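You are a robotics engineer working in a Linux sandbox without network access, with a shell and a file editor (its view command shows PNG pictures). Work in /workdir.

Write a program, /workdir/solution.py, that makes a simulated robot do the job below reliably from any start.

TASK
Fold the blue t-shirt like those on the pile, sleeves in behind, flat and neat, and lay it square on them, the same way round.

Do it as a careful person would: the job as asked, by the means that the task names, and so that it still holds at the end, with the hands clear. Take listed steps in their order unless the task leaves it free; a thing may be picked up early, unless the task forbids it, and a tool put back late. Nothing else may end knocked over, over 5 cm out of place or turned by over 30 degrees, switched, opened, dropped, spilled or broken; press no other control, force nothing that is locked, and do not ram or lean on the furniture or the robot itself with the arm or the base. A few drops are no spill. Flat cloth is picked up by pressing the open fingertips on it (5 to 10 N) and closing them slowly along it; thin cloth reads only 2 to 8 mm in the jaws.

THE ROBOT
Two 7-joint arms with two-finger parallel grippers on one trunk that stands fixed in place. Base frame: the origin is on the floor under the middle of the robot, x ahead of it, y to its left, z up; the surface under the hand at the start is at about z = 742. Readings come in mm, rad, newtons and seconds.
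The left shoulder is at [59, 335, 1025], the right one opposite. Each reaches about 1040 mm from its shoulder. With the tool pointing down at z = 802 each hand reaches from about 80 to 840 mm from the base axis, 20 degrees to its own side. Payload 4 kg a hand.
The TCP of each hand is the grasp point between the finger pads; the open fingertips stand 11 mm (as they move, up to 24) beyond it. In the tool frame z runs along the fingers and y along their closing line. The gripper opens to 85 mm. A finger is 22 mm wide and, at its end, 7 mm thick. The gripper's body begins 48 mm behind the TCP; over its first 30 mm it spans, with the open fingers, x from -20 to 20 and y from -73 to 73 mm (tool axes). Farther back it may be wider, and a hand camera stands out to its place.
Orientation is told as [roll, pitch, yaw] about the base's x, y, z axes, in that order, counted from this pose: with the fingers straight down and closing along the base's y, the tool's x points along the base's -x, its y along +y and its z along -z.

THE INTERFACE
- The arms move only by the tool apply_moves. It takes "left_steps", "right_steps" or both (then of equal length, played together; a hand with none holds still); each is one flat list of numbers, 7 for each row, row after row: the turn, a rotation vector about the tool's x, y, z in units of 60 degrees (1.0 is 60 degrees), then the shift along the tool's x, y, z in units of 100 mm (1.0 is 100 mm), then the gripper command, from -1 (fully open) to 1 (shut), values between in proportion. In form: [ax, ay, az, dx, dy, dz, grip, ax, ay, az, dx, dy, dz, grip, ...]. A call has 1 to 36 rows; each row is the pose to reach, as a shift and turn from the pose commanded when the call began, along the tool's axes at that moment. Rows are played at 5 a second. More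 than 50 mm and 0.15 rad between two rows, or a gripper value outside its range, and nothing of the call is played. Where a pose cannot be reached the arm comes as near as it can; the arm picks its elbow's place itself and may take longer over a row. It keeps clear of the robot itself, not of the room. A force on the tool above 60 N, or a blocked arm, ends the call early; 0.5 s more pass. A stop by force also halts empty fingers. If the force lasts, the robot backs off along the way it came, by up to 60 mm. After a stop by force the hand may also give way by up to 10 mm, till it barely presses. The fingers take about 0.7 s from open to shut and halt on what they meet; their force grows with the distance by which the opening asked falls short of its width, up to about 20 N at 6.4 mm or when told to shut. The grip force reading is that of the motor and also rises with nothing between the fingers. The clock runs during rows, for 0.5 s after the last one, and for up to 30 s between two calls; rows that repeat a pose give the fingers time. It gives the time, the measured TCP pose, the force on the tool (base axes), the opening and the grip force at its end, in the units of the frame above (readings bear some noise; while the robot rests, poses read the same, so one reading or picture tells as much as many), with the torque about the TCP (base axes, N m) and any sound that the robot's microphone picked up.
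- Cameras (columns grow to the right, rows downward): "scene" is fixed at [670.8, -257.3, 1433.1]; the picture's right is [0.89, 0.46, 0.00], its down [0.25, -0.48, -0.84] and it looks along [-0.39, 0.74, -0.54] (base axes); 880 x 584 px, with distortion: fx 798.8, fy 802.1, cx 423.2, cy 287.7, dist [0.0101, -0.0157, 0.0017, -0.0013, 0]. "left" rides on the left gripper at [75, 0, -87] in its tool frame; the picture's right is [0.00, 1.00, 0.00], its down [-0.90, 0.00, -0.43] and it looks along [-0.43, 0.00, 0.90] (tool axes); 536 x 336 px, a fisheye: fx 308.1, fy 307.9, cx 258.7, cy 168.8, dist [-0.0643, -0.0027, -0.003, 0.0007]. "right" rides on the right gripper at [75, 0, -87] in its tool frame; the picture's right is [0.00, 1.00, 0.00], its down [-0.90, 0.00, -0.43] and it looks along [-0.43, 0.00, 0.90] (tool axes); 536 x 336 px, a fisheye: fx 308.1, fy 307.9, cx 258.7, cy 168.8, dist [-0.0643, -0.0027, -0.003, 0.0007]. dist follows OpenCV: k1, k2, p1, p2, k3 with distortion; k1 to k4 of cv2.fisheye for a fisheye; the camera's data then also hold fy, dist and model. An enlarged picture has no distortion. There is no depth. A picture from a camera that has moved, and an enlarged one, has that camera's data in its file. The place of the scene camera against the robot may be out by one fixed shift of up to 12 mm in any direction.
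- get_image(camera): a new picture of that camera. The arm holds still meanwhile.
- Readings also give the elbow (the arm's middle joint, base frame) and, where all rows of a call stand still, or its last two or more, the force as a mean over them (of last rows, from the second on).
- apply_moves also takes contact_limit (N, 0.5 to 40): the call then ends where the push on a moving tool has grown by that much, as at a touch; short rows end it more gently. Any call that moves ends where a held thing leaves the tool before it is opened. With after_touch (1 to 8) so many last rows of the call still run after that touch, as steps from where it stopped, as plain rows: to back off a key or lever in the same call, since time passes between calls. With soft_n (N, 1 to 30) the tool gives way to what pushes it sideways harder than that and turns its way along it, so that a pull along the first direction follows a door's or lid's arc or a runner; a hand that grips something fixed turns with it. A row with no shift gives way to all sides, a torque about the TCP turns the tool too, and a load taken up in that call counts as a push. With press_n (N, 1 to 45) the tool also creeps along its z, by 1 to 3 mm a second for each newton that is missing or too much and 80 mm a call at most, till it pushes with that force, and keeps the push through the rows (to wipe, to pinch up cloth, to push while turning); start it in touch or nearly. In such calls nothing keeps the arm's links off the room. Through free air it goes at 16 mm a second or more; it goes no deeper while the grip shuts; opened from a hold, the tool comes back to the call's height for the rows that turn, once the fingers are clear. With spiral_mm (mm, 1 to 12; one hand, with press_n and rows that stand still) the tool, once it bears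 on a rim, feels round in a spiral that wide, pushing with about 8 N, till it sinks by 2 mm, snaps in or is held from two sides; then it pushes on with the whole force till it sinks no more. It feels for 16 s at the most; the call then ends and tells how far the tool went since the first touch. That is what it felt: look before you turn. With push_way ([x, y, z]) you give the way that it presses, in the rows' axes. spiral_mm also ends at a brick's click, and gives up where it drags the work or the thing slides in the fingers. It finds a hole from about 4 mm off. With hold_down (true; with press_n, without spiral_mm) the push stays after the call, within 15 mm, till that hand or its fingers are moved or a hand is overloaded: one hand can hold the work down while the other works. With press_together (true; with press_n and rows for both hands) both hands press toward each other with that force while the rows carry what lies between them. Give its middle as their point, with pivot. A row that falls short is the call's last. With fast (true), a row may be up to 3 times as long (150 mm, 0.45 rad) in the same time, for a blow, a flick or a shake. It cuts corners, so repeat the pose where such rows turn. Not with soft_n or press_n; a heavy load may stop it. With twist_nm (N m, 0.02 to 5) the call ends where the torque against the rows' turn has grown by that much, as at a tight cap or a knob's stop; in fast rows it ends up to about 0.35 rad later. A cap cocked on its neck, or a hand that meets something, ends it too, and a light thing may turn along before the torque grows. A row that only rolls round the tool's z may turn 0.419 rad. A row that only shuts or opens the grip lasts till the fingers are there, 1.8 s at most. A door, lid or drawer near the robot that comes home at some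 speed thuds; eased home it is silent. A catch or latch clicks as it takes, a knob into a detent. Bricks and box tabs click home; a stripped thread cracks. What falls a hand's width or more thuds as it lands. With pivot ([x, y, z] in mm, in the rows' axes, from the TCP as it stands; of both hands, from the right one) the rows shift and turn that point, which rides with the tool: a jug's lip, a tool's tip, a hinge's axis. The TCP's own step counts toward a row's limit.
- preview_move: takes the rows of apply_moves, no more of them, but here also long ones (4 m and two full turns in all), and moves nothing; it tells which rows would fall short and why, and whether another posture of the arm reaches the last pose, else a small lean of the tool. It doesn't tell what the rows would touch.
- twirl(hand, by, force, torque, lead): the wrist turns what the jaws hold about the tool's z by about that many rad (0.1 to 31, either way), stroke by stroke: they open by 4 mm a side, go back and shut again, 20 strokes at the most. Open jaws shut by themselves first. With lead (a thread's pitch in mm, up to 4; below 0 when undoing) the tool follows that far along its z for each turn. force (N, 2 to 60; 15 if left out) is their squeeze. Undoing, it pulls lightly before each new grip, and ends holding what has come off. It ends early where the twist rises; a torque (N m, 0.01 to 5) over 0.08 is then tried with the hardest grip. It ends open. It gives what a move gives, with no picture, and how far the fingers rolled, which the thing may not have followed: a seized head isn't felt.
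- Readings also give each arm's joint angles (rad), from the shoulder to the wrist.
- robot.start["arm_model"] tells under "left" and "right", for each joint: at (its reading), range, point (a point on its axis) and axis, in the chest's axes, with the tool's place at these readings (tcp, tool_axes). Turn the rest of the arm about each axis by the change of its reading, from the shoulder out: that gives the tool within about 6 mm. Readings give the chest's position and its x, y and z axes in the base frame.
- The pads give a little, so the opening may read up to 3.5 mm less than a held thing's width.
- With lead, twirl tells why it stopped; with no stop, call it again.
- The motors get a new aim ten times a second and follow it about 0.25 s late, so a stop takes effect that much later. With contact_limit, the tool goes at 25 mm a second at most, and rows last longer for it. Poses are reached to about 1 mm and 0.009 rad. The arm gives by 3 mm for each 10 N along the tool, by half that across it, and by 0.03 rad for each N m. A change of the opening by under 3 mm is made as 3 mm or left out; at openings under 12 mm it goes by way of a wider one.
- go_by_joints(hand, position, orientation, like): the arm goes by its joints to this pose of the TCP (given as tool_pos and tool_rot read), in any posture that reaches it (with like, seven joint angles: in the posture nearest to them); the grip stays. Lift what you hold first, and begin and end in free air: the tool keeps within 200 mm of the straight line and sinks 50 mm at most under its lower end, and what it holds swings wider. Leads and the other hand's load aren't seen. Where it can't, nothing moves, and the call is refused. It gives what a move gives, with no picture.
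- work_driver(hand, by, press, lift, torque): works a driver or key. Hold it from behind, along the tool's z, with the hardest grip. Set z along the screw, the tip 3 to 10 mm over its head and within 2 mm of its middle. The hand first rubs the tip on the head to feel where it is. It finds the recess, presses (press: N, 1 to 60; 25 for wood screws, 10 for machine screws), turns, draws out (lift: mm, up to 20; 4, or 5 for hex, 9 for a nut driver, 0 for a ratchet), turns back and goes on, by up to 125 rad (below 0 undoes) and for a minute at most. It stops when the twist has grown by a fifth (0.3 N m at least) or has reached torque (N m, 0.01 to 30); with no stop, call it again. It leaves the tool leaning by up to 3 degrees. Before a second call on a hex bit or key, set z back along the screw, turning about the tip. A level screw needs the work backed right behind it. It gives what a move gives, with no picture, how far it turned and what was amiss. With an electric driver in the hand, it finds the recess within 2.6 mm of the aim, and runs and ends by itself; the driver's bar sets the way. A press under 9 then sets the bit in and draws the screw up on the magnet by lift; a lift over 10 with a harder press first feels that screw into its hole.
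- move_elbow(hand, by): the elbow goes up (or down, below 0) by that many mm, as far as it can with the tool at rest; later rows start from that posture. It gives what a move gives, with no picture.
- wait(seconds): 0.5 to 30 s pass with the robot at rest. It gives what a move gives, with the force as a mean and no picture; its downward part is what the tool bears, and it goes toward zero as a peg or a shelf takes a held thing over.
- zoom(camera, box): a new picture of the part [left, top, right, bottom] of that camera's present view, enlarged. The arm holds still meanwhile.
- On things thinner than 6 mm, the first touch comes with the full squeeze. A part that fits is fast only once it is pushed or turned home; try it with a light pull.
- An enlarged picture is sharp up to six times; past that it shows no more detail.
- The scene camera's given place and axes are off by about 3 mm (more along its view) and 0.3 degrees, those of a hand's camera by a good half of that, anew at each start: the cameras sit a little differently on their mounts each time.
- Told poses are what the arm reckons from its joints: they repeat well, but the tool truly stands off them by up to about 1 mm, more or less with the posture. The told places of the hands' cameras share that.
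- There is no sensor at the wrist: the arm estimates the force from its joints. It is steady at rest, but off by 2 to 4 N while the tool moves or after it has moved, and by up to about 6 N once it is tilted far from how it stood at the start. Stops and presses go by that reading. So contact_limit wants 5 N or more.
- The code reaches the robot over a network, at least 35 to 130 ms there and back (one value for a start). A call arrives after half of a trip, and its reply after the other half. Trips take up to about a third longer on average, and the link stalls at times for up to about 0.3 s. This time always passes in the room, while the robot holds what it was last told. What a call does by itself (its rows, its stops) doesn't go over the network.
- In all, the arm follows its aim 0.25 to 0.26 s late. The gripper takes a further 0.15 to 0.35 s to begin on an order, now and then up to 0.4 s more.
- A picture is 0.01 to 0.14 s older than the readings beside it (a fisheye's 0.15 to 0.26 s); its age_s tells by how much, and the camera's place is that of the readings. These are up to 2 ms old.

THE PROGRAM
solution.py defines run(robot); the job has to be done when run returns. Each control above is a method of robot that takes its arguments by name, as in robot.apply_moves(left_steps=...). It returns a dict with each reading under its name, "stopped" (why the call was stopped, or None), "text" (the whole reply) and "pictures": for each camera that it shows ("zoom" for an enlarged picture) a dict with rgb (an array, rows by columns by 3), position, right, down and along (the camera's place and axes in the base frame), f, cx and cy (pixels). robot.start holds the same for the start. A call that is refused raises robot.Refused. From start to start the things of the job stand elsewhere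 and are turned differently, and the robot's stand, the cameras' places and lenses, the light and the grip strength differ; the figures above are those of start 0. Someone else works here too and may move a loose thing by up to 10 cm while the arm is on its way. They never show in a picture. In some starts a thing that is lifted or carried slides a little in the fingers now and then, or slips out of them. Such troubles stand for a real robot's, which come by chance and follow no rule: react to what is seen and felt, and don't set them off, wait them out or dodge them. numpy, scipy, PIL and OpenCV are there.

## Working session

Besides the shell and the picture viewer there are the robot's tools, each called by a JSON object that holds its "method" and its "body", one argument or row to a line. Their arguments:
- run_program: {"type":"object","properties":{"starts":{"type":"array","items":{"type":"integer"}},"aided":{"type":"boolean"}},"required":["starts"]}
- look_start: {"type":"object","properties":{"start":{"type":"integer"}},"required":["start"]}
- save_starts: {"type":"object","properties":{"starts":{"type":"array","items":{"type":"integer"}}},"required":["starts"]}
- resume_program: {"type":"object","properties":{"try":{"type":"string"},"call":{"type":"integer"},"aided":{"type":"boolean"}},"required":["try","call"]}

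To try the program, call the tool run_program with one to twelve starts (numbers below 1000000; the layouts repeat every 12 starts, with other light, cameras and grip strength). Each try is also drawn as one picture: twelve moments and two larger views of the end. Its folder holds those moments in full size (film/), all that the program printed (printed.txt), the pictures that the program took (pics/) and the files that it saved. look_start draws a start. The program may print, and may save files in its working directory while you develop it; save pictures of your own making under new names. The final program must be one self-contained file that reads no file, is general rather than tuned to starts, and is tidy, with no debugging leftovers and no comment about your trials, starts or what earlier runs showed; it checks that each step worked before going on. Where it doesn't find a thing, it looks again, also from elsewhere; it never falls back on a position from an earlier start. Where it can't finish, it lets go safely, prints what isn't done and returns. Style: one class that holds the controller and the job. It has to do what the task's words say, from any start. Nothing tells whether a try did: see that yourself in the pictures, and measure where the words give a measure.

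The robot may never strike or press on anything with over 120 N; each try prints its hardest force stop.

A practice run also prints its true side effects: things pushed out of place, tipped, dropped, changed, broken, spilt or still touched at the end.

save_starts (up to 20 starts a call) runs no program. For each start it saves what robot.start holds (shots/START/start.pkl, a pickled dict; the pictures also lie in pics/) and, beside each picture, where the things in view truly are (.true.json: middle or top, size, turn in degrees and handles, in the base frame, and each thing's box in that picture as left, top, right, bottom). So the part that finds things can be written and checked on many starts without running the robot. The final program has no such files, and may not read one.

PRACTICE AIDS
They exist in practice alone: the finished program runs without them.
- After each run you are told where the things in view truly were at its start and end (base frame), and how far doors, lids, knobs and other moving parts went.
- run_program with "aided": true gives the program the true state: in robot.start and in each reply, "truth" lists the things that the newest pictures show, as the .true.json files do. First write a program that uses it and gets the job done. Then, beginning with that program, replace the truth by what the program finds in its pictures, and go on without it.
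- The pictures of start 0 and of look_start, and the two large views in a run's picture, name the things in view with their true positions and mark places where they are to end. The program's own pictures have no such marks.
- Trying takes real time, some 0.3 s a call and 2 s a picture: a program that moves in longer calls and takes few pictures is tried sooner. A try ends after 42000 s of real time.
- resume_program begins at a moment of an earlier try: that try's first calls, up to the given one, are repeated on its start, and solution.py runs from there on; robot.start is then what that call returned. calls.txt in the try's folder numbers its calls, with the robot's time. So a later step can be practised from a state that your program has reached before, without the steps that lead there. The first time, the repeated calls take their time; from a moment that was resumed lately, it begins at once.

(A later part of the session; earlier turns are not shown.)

```bash
cd /workdir; sed -n 420,905p dev/core.py
```

```text
        self.reading = self.robot.wait(seconds=0.5)
        return [self.robot.get_image(camera=h)["pictures"][h] for h in hands]

    def cloth_in(self, pictures, z=TABLE + 3):
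        """The cells that every picture which shows them shows as cloth, and the yellow and pale ones of them."""
        views = [top_view(p, z) for p in pictures]
        ring, pale = np.any([print_in(*view) for view in views], axis=0)
        cloth = np.any([seen for _, seen in views], axis=0) & self.table
        for rgb, seen in views:
            cloth &= is_blue(rgb) | ~seen
        cloth = grown(grown(cloth, -3), 3)
        ring = grown(grown(ring & grown(cloth, 30), -4), 4)
        cloth = binary_fill_holes(grown(grown(cloth | ring, 8), -8))
        return cloth, ring, pale & grown(cloth, -12)

    def find_table(self, pictures):
        """The table is the large plain surface ahead, beyond the last step in shade; its sides run along x and y."""
        views = [top_view(p, TABLE) for p in pictures]
        ahead = box((550, 0), 0, (350, 400))
        plain = np.zeros_like(ahead)
        for rgb, seen in views:
            tint = rgb / (rgb.sum(2, keepdims=True) + 1)
            sample = ahead & seen & ~is_blue(rgb)
            plain |= (seen & (np.abs(tint - np.median(tint[sample], axis=0)).sum(2) < 0.07)
                      & (rgb.sum(2) > 0.5 * np.median(rgb[sample].sum(1))))
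        top = blobs(grown(grown(plain, -15), 15))[0]
        rows, columns = (np.flatnonzero(n > 0.3 * n.max()) for n in (top.sum(1), top[120:].sum(0)))
        shades = np.hstack([np.where(seen & ~is_blue(rgb), np.log(rgb.sum(2) + 30), np.nan)[:150, columns] for rgb, seen in views])
        step = np.abs(shades[6:] - shades[:-6])
        rims = np.flatnonzero((step > 0.08).sum(1) > 0.6 * np.isfinite(step).sum(1) + 10) - 2
        (self.near, self.right), (self.far, self.left) = GRID[max(rows[0], 30, *rims), columns[0]], GRID[rows[-1], columns[-1]]
        self.table = np.zeros_like(top)
        self.table[:rows[-1], columns[0] - 4:columns[-1] + 5] = True

    def fit_pile(self, cloth, starts, free_size=False, tolerance=7):
        """Lays the pile's rectangle on the edges of the cloth, passing over whatever lies against it."""
        depth, along = depth_in(cloth), np.linspace(-0.4, 0.4, 12)[:, None]
        edges = np.vstack([along * [1, 0] + [0, 0.5], along * [1, 0] - [0, 0.5], along * [0, 1] - [0.5, 0],
                           [(0.5, 0.26), (0.5, -0.26)] * 3])

        def cost(p):
            d = depth(p[:2] + edges * (p[3:] if free_size else self.size) @ axes(p[2]))
            return np.mean(np.where(d < 0, -d, np.minimum(d, 12)))

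        rough = min((descend(cost, np.r_[s, self.size][:3 + 2 * free_size], [20, 20, 6, 8, 8][:3 + 2 * free_size], 60)
                     for s in starts), key=lambda r: r.fun)
        best = descend(cost, rough.x, np.full(len(rough.x), 4.0), 200)
        if best.fun > tolerance:
            raise Trouble("the pile is not in view")
        self.pile, self.pile_angle = best.x[:2], best.x[2]
        if free_size:
            self.size = best.x[3:]

    def find_pile(self, pictures):
        """The pile is the rectangle of cloth with the print near its middle."""
        cloth, ring, _ = self.cloth_in(pictures, self.top)
        centres = [GRID[b].mean(0) for b in blobs(grown(ring, 10), 2000)]
        if not centres:
            raise Trouble("the pile is not in view")
        self.fit_pile(cloth, [(*c, a) for c in centres for a in (-30, 0, 30)], tolerance=11)

    def over_pile(self, shift=0.0):
        """A picture from straight above the pile."""
        hand = "left" if self.pile[1] > 0 else "right"
        x, y = np.clip(self.pile[0] + 20, 470, 600), self.pile[1] + shift
        self.move({hand: pose((x, y), 1310, 0, (21 + (self.pile[0] + 20 - x) / 12, 0), OPEN),
                   **self.out_of_the_way(OTHER[hand], y)})
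        return self.pictures([hand])[0]

    def measure_pile(self):
        """Height, size and place of the pile, from two views of it."""
        pictures = [self.over_pile(shift) for shift in (-90, 90)]
        self.find_pile(pictures)
        inside = box(self.pile, self.pile_angle, self.size - 50)

        def mismatch(z):
            (a, seen_a), (b, seen_b) = (top_view(p, z) for p in pictures)
            return np.abs(a - b)[inside & seen_a & seen_b].mean()

        rough = min(TABLE + np.arange(10, 100, 10), key=mismatch)
        self.top = min(rough + np.arange(-6, 7, 3), key=mismatch)
        self.fit_pile(self.cloth_in(pictures, self.top)[0], [(*self.pile, self.pile_angle)], free_size=True)

    def locate_pile(self):
        """Brings the pile's place up to date, and searches for it if it has gone from there."""
        cloth = self.cloth_in([self.over_pile()], self.top)[0]
        shifts = [(0, 0), *(70 * way(a) for a in range(0, 360, 60))]
        try:
            self.fit_pile(cloth, [(*(self.pile + s), self.pile_angle) for s in shifts], tolerance=9)
        except Trouble:
            self.survey()

    def survey(self):
        """Finds the table and the pile, looking from further places until it has them."""
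        pictures = []
        for leg in (self.lookouts(-self.middle), {h: self.lookout(600 * SIDE[h]) for h in HANDS},
                    {"left": self.lookout(200, 560), "right": self.lookout(-200, 205)}):
            self.move(leg)
            pictures += self.pictures()
            self.find_table(pictures)
            try:
                self.find_pile(pictures)
                return self.measure_pile()
            except Trouble:
                continue
        raise Trouble("the pile is nowhere to be seen")

    def pile_shadow(self, pictures):
        """The cells of the table that the pile covers or hides."""
        corners = self.pile + CORNERS * (self.size + 24) / 2 @ axes(self.pile_angle)
        behind = [p["position"][:2] + (corners - p["position"][:2]) * (p["position"][2] - TABLE) / (p["position"][2] - self.top)
                  for p in pictures]
        return drawn(cv2.convexHull(np.float32(np.vstack([corners, *behind])))[:, 0])

    def see_shirt(self, hands=HANDS):
        """The loose shirt's shape on the table, whether any of its ring shows, and its print if all of that does."""
        pictures = self.pictures(hands)
        cloth, ring, pale = self.cloth_in(pictures)
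        found = blobs(cloth & ~self.pile_shadow(pictures))
        if not found:
            raise Trouble("the shirt is not in view")
        return found[0], area(ring & found[0]) > 800, read_print(ring & found[0], pale & found[0])

    def find_shirt(self):
        """Like see_shirt, but from the lookouts, and from further places if it is not in view there."""
        for shift in (0, 300, -300):
            self.stand_back(np.clip(self.middle + shift, -400, 400) - self.middle)
            try:
                return self.see_shirt()
            except Trouble:
                continue
        raise Trouble("the shirt is nowhere to be seen")

    def fit_outline(self, shape, emblem):
        """Lays the shirt's outline on a shape: middle of the hem, bearing of the collar, share covered."""
        points, waist, spot = rim(shape)[::4], np.array([340.0, 0.0]), np.array([650.0, 0.0])
        depth = depth_in(drawn(OUTLINE - waist + spot))
        centre = points.mean(0)

        def cost(p):
            d = depth((points - p[:2]) @ axes(p[2]).T + spot)
            astray = 0 if emblem is None else np.linalg.norm((emblem[0] - p[:2]) @ axes(p[2]).T + waist - EMBLEM)
            return np.mean(np.log1p((d / 12) ** 2) + np.maximum(-d - 10, 0) / 12) + astray / 100

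        step = [25, 25, 5]
        angles = range(0, 360, 20) if emblem is None else emblem[1] + np.arange(-30, 31, 15)
        rough = sorted((descend(cost, np.array([*centre, a]), step, 25) for a in angles), key=lambda r: r.fun)
        best = min((descend(cost, r.x, step, 100) for r in rough[:4]), key=lambda r: r.fun).x
        hem, angle = best[:2] - waist[0] * way(best[2]), wrap(best[2])
        placed = drawn(hem + OUTLINE @ axes(angle))
        return hem, angle, (placed & shape).sum() / (placed | shape).sum()

    # ------------------------------------------------------------------ making room

    def within_reach(self, pile, angle):
        """Whether both hands get to where they hold the shirt when its collar comes down on the pile."""
        holds = pile + np.array([(self.size[0] / 2, SIDE[h] * (self.size[1] / 2 - INSET)) for h in HANDS]) @ axes(angle)
        return all(np.linalg.norm([*xy, self.top + self.size[0]] - self.shoulder[h]) < 945 for h, xy in zip(HANDS, holds))

    def half_width(self, angle):
        return np.abs(axes(angle)[:, 1]) @ self.size / 2

    def plan_room(self, shape):
        """Chooses where the pile stands meanwhile, and where beside it the shirt is folded."""
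        self.side = 1 if GRID[shape][:, 1].mean() > self.pile[1] else -1
        edge = self.left if self.side > 0 else -self.right
        self.home = self.pile, self.pile_angle
        plans = []
        for pile, angle in [self.home] + [(np.array([x, y]), 0.0) for x in (self.pile[0], max(self.near + 170, 440))
                                          for y in np.arange(self.right + 130, self.left - 129, 10)]:
            middle = max(self.side * pile[1] + self.half_width(angle) + 345, min(40, edge - 340))
            if self.within_reach(pile, angle):
                shift = np.abs(pile - self.pile)
                cramped = 4 * max(middle - 240, 0) + 10 * max(middle + 340 - edge, 0)
                plans.append((shift.sum() + 150 * np.count_nonzero(shift) + cramped, middle, pile, angle))
        if not plans:
            raise Trouble("there is no room to spread the shirt")
        _, middle, *self.station = min(plans, key=lambda p: p[0])
        self.middle = self.side * middle

    def push_pile(self, goal, angle, close=15.0):
        """Slides the pile to a place by pushing its sides with the open fingers."""
        for _ in range(6):
            missing = (goal - self.pile) @ axes(angle).T
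            if np.abs(missing).max() < close and abs(self.pile_angle - angle) < close:
                return
            k = int(np.argmax(np.abs(missing)))
            along = axes(angle)[k] * np.sign(missing[k])
            skew = np.radians(abs(self.pile_angle - angle))
            start = self.pile - along * (self.size[k] / 2 / np.cos(skew) + 46 * np.tan(skew) + 35)
            end = self.pile + along * (abs(missing[k]) - self.size[k] / 2 - 10)
            hand = "left" if start[1] + end[1] > 0 else "right"
            touch = self.touching({hand: (start, bearing(along))}, give=0)
            if touch is None:
                raise Trouble("the pile is out of reach")
            heading, lean = touch[hand][3], touch[hand][4:6]
            self.move({**self.out_of_the_way(OTHER[hand], SIDE[hand] * min(SIDE[hand] * start[1], SIDE[hand] * end[1])),
                       hand: pose(start, self.top + 140, heading, lean if lean.any() else 12 * along, OPEN)},
                      {hand: pose(z=self.top + 15)})
            if self.move({hand: pose(z=TABLE + 10)}, contact_limit=10):
                self.move({hand: pose(end), "speed": 120}, {hand: pose(end - 25 * along), "speed": 120})
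                self.pile, self.pile_angle = self.pile + along * abs(missing[k]), angle
            self.move({hand: pose(z=self.top + 150)})
            self.locate_pile()
        raise Trouble("the pile does not slide into place")

    # ------------------------------------------------------------------ spreading

    def lane(self, hand):
        """From which y to which a hand can trail the shirt towards its own side."""
        edge = self.pile[1] + self.side * self.half_width(self.pile_angle)
        low, high = sorted(SIDE[hand] * np.array([edge, self.left if self.side > 0 else self.right]))
        start = max(low + 50, -230)
        return SIDE[hand] * start, SIDE[hand] * min(start + LANE, high - 40)

    def trail(self, hand):
        """Hangs the shirt from one hand and trails it out on the table; returns the corner at its far end."""
        side, other, x = SIDE[hand], OTHER[hand], 520 + (self.near - 180) / 2
        start, end = self.lane(hand)
        down = [{hand: pose((x, start + share * (end - start)), TABLE + 820 - 690 * share), "speed": speed}
                for share, speed in ((0.05, 130), (0.2, 270), (1, 400))]
        down[-1][other] = self.lookout(start + side * 120, x - self.near)
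        self.carry([hand], {hand: pose(z=self.pose[hand][2] + 200)},
                   {hand: pose((x, start), TABLE + 820, lean=(0, 0)), other: self.lookout(start - side * 400)},
                   {"rows": 3}, *down)
        shape = self.see_shirt([other])[0]
        points = rim(shape)
        return corner(shape, points[np.argmax(np.linalg.norm(points - self.pose[hand][:2], axis=1))])

    def span(self):
        return np.linalg.norm(self.pose["left"][:3] - self.pose["right"][:3])

    def facing(self):
        """The direction across the line between the hands."""
        return wrap(bearing(self.pose["left"][:2] - self.pose["right"][:2]) - 90)

    def abreast(self, centre, z, width, angle=0.0):
        """A leg that holds the shirt's edge across the direction `angle` without twisting it."""
        turn, splay = wrap(angle - self.facing()), np.clip((300 - width) / 8, 0, 16)
        return {h: pose(centre + SIDE[h] * width / 2 * way(angle + 90), z, self.pose[h][3] + turn,
                        -SIDE[h] * splay * way(angle + 90)) for h in HANDS}

    def stretch(self, centre, z, width, most):
        """Widens the hold until the held edge is taut; returns the width at which it just is."""
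        for _ in range(12):
            pull = (self.reading["right_wrist_force"][1] - self.reading["left_wrist_force"][1]) / 2
            if pull > 3.3:
                return width - (pull - 1.5) / 0.3
            if width >= most:
                break
            width = min(width + 22, most)
            self.carry(HANDS, self.abreast(centre, z, width))
        return width

    def farthest(self, width, z):
        """How far ahead the hands can hold the shirt at height z."""
        return min(self.far - 45, *(s[0] + np.sqrt(985 ** 2 - (self.middle + SIDE[h] * width / 2 - s[1]) ** 2 - (z - s[2]) ** 2)
                                    for h, s in self.shoulder.items()))

    def hang(self, height, most=800):
        """Lifts the shirt clear of the table with both hands and pulls its upper edge taut."""
        width, z = self.span(), TABLE + height
        centre = np.array([self.farthest(width, z) - 90, self.middle])
        self.carry(HANDS, self.abreast(centre - (70, 0), TABLE + 0.6 * height, width - 50),
                   self.abreast(centre, z, width - 25), self.abreast(centre, z, width))
        return self.stretch(centre, z, width, most)

    def lay_out(self, width, length, end, height=10):
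        """Lays the hanging shirt on the table, drawing it towards the robot as far as x = end."""
        y, z = self.middle, TABLE + length + 20
        if TABLE + height < self.top + 10:
            y = self.side * max(self.side * y, self.side * self.pile[1] + self.half_width(self.pile_angle) + width / 2 + 50)
        start = min(end + length + 50, self.farthest(width, z))
        self.carry(HANDS, {**self.abreast((start, y), z, width), "speed": 200}, {"rows": 2},
                   self.abreast((start - 40, y), min(z - 50, TABLE + start - end - 70), width),
                   self.abreast((end + 55, y), TABLE + height + 30, width),
                   {**self.abreast((end, y), TABLE + height, width), "speed": 200}, speed=350)

    def lay_from_corners(self):
        """Lays out the shirt held by two neighbouring corners; their distance tells how long it hangs."""
        width = self.hang(720)
        self.lay_out(width, np.interp(width, (460, 530, 630, 690), (630, 690, 690, 560)), max(self.near + 15, 200))
        self.let_go(HANDS)

    def take_up(self, shape):
        """Pinches an outlying bit of the crumpled shirt with the hand that has room to trail it."""
        points = rim(shape)[::3]
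        outlying = np.linalg.norm(points - points.mean(0), axis=1) + self.chance.normal(0, 8, len(points))
        for hand in sorted(HANDS, key=lambda h: -SIDE[h] * np.diff(self.lane(h))[0]):
            effort = np.linalg.norm(points - self.shoulder[hand][:2], axis=1)
            point = points[np.argmax(outlying - np.maximum(np.abs(effort - 520) - 170, 0))]
            places = self.touching({hand: corner(shape, point)})
            if places:
                self.pinch(places, over=170)
                return hand
        raise Trouble("the shirt is out of reach")

    def shake_out(self, shape):
        """Finds opposite corners of the shirt by letting it hang, then a third, and lays it out from two."""
        hand = self.take_up(shape)
        other = OTHER[hand]
        for enough in (745, 650, 650, 0):
            tip = self.trail(hand)
            if np.linalg.norm([*tip[0], TABLE] - self.pose[hand][:3]) > enough:
                break
            self.move({hand: pose(z=TABLE + 60)}, {hand: pose(gap=50)}, {hand: pose(z=TABLE + 200)})
            self.pinch(self.touching({hand: tip}))
        self.pinch(self.touching({other: tip}))
        self.lay_out(self.hang(600), 500, max(self.near + 110, 300), height=60)
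        free = "left" if self.middle > 0 else "right"
        self.move({free: pose(gap=50)}, {free: pose(z=TABLE + 200)}, {free: self.lookout(self.middle + 30 * SIDE[free], 430)})
        shape = self.see_shirt([free])[0]
        points = rim(shape & (np.abs(GRID[..., 1] - self.middle) < 300))
        self.pinch(self.touching({free: corner(shape, points[np.argmax(points[:, 0])])}))
        self.lay_from_corners()

    def outline_corner(self, shape, hem, angle, own, outwards):
        """The shape's corner at the point `own` of the fitted outline, and how far it is off."""
        points = rim(shape)
        distance = np.linalg.norm(points - hem - own @ axes(angle), axis=1)
        best = np.argmax(points @ (outwards @ axes(angle)) - 0.3 * distance)
        return corner(shape, points[best]), max(distance[best] - 25, 0)

    def pair(self, left, right, **options):
        """Poses for pinching two places whose line is then turned to run across in front of the robot."""
        turn = wrap(90 - bearing(left[0] - right[0]))
        return self.touching({"left": left, "right": right}, turn=turn, **options) if abs(turn) < 115 else None

    def best_edge(self, shape, hem, angle, face_up):
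        """Poses for taking the shirt by a side or the hem, best by a side so that it comes down face up."""
        hems, sleeves = ({side: self.outline_corner(shape, hem, angle, own * [1, side], np.multiply(outwards, [1, side]))
                          for side in (1, -1)} for own, outwards in ((HEM, (-0.7, 0.7)), (SLEEVE, (0.4, 0.9))))
        centre, choices = GRID[shape].mean(0), []
        for side in (1, -1):
            for ends in ((hems[side], sleeves[side]), (sleeves[side], hems[side]), (hems[side], hems[-side])):
                (left, _), (right, _) = corners = [place for place, _ in ends]
                facing = bearing(left - right) - 90
                same_face = (centre - right) @ way(facing) > 0
                lays = (same_face != face_up) + 1.2 * (ends[1] is hems[-side]) + 2.5 * (same_face and abs(wrap(facing)) < 35)
                places = self.pair(*corners)
                if places:
                    choices.append((lays + sum(off for _, off in ends) / 70 + self.chance.normal(0, 0.15), places))
        return min(choices, key=lambda c: c[0])[1] if choices else None

    def free_hem(self, shape):
        """Poses for taking the two ends of a straight edge that has the hem's length and square corners."""
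        points = cv2.approxPolyDP(np.float32(rim(shape)), 14, True)[:, 0].astype(float)
        edges = np.roll(points, -1, axis=0) - points
        lengths = np.linalg.norm(edges, axis=1)
        turns = np.array([abs(wrap(bearing(a) - bearing(b))) for a, b in zip(edges, np.roll(edges, 1, axis=0))])
        for i in np.argsort(np.abs(lengths - 2 * HEM[1])):
            j = (i + 1) % len(points)
            if (abs(lengths[i] - 2 * HEM[1] + 10) < 45 and min(lengths[i - 1], lengths[j]) > 90
                    and np.abs(turns[[i, j]] - 90).max() < 25):
                ends = sorted((corner(shape, points[k]) for k in (i, j)), key=lambda c: -c[0][1])
                return self.pair(*ends) or self.pair(*ends[::-1])
        return None

    def fold_line(self, shape, origin, angle, offset, inset=12):
        """Points just inside the ends of a line across a shape, `offset` to the left of `origin`."""
        local = (GRID[shape] - origin) @ axes(angle).T
        along = local[np.abs(local[:, 1] - offset) < 12, 0]
        if not len(along):
            raise Trouble("the shirt is not where it was laid")
        return [origin + np.array([d, offset]) @ axes(angle) for d in (along.min() + inset, along.max() - inset)]

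    def first_fold(self, shape, emblem, hem, angle):
        """Poses for pinching the nearer long fold line at the hem and the shoulder, if both lie open."""
        side, depth = 1 if way(angle + 90)[0] < 0 else -1, depth_in(shape)
        offset = self.size[1] / 2 + 5
        shoulder = self.fold_line(shape, *emblem, side * offset)[1]
        edge = np.vstack([np.linspace((0, 30), HEM, 10), np.linspace(HEM, (180, HEM[1]), 10)])
        edge = (edge - (12, offset)) * (1, side)
        best = min((descend(lambda p: np.minimum(np.abs(depth(p[:2] + edge @ axes(p[2]))), 30).mean(),
                            np.r_[hem + (12, side * offset) @ axes(angle), angle + turn], [15, 15, 5], 150)
                    for turn in (-12, 0, 12)), key=lambda r: r.fun)
        self.note("part", best.x, best.fun, shoulder, (shoulder - emblem[0]) @ way(emblem[1]))
        if best.fun > 11 or not 115 < (shoulder - emblem[0]) @ way(emblem[1]) < 200:
            return None
        bottom = best.x[:2] + (12 - depth(best.x[None, :2])) * way(best.x[2])
        return self.pair(*[(bottom, best.x[2]), (shoulder, emblem[1])][::-side], give=20)

    def spread(self):
        """Lays the shirt out again and again until it lies flat and face up; returns where its first fold is taken."""
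        lays = misfits = 0
        for _ in range(14):
            shape, face_up, emblem = self.find_shirt()
            hem, angle, fit = self.fit_outline(shape, emblem)
            places = fit > 0.74 and emblem and self.first_fold(shape, emblem, hem, angle)
            if places:
                return places
            misfits += fit < 0.72
            places = self.best_edge(shape, hem, angle, face_up) if fit > 0.72 else self.free_hem(shape)
            if places and lays < 5 and misfits < 3:
                lays += 1
                self.pinch(places)
                self.lay_from_corners()
            else:
                lays = misfits = 0
                self.shake_out(shape)
        raise Trouble("the shirt does not come to lie flat")

    # ------------------------------------------------------------------ folding

    def tuck_near_side(self, places):
        """Hangs the shirt from a long fold line and lays it down on the side that hangs in front."""
        self.pinch(places, gap=32)
        self.lay_out(self.hang(540, most=SHOULDER[0] + 15), 500, max(self.near + 35, 355))
        self.let_go(HANDS, away=(-30, 0))

    def tuck_far_side(self):
        """Raises the far fold line like a page, so that the side hangs behind it, and lays it back."""
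        shape, _, emblem = self.see_shirt()
        points = rim(shape)
        edge = points[(points[:, 0] < np.percentile(points[:, 0], 3) + 40) & (np.abs(points[:, 1] - self.middle) < 250)]
        slope, x = np.polyfit(edge[:, 1] - self.middle, edge[:, 0], 1)
        angle = bearing((slope, 1))
        ends = self.fold_line(shape, np.array([x, self.middle]), angle, -(self.size[1] + 5))
        self.pinch(self.pair((ends[1], angle), (ends[0], angle), give=20), gap=32)
        centre, across, width = np.mean(ends, axis=0), way(angle - 90), self.span() + 5
        self.carry(HANDS, self.abreast(centre - 215 * across, TABLE + 232, width, angle - 90), {"rows": 3},
                   self.abreast(centre - 35 * across, TABLE + 48, width, angle - 90),
                   {**self.abreast(centre - 8 * across, TABLE + 14, width, angle - 90), "speed": 120}, speed=220)
        self.let_go(HANDS, away=30 * across)

    def lay_on_pile(self):
        """Takes the strip where it is to be folded across, so that the hem hangs behind, and lays it down."""
        self.locate_pile()
        self.push_pile(*self.station, close=30)
        self.move(self.lookouts())
        shape, _, emblem = self.see_shirt()
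        if emblem is None:
            raise Trouble("the print does not show on the folded strip")
        centre, angle, size = rectangle(shape, emblem[1])
        length = self.size[0] + 15
        fold = centre + (size[0] / 2 - length) * way(angle)
        right, left = self.fold_line(shape, fold, angle + 90, 0, INSET)
        places = {"left": (left, angle + 90), "right": (right, angle + 90)}
        poses = (self.touching(places, TABLE + 3, give, self.pile_angle - angle) for give in (25, 50))
        self.pinch(next(filter(None, poses), None), gap=36)
        width, along, z = self.span() + 2, way(self.pile_angle), self.top + length + 25
        lifted = np.array([max(fold[0], 540), 0.5 * (fold[1] + 0.6 * length * way(angle)[1])])
        end = self.pile - (self.size[0] / 2 - 8) * along
        start = end + (length + 5) * along
        self.carry(HANDS, {h: pose(self.pose[h][:2] + 0.2 * length * way(angle), TABLE + 0.7 * length) for h in HANDS},
                   *(self.abreast(lifted + share * (start - lifted), z, width, angle + min(1.5 * share, 1) * (self.pile_angle - angle))
                     for share in np.linspace(0, 1, 7)), {"rows": 5}, speed=250)
        self.carry(HANDS, self.abreast(end + 40 * along, self.top + 50, width, self.pile_angle),
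                   {**self.abreast(end, self.top + 18, width, self.pile_angle), "speed": 100}, speed=200)
        self.let_go(HANDS, away=-30 * along)

    def inspect(self):
        """Measures the pile with the shirt on it."""
        pictures = [self.over_pile(shift) for shift in (-60, 60)]
        self.top += 12
        cloth, ring, pale = self.cloth_in(pictures, self.top)
        self.note("inspect", rectangle(blobs(cloth)[0], self.pile_angle), read_print(ring, pale))
        self.fit_pile(cloth, [(*self.pile, self.pile_angle)], free_size=True, tolerance=12)

    # ------------------------------------------------------------------ the job

    def note(self, *a):
        pass

    def run(self):
        for hand in HANDS:
            self.take_up_posture(hand)
        self.survey()
        self.plan_room(self.find_shirt()[0])
        if self.side * (self.station[0][1] - self.pile[1]) < 0:
            self.push_pile(*self.station)
        for _ in range(8):
            try:
                self.tuck_near_side(self.spread())
                self.tuck_far_side()
                self.lay_on_pile()
                self.inspect()
                self.push_pile(*self.home, close=25)
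                return
            except (Trouble, self.robot.Refused) as trouble:
                print(trouble)
                self.recover()


def run(robot):
    Folder(robot).run()
```

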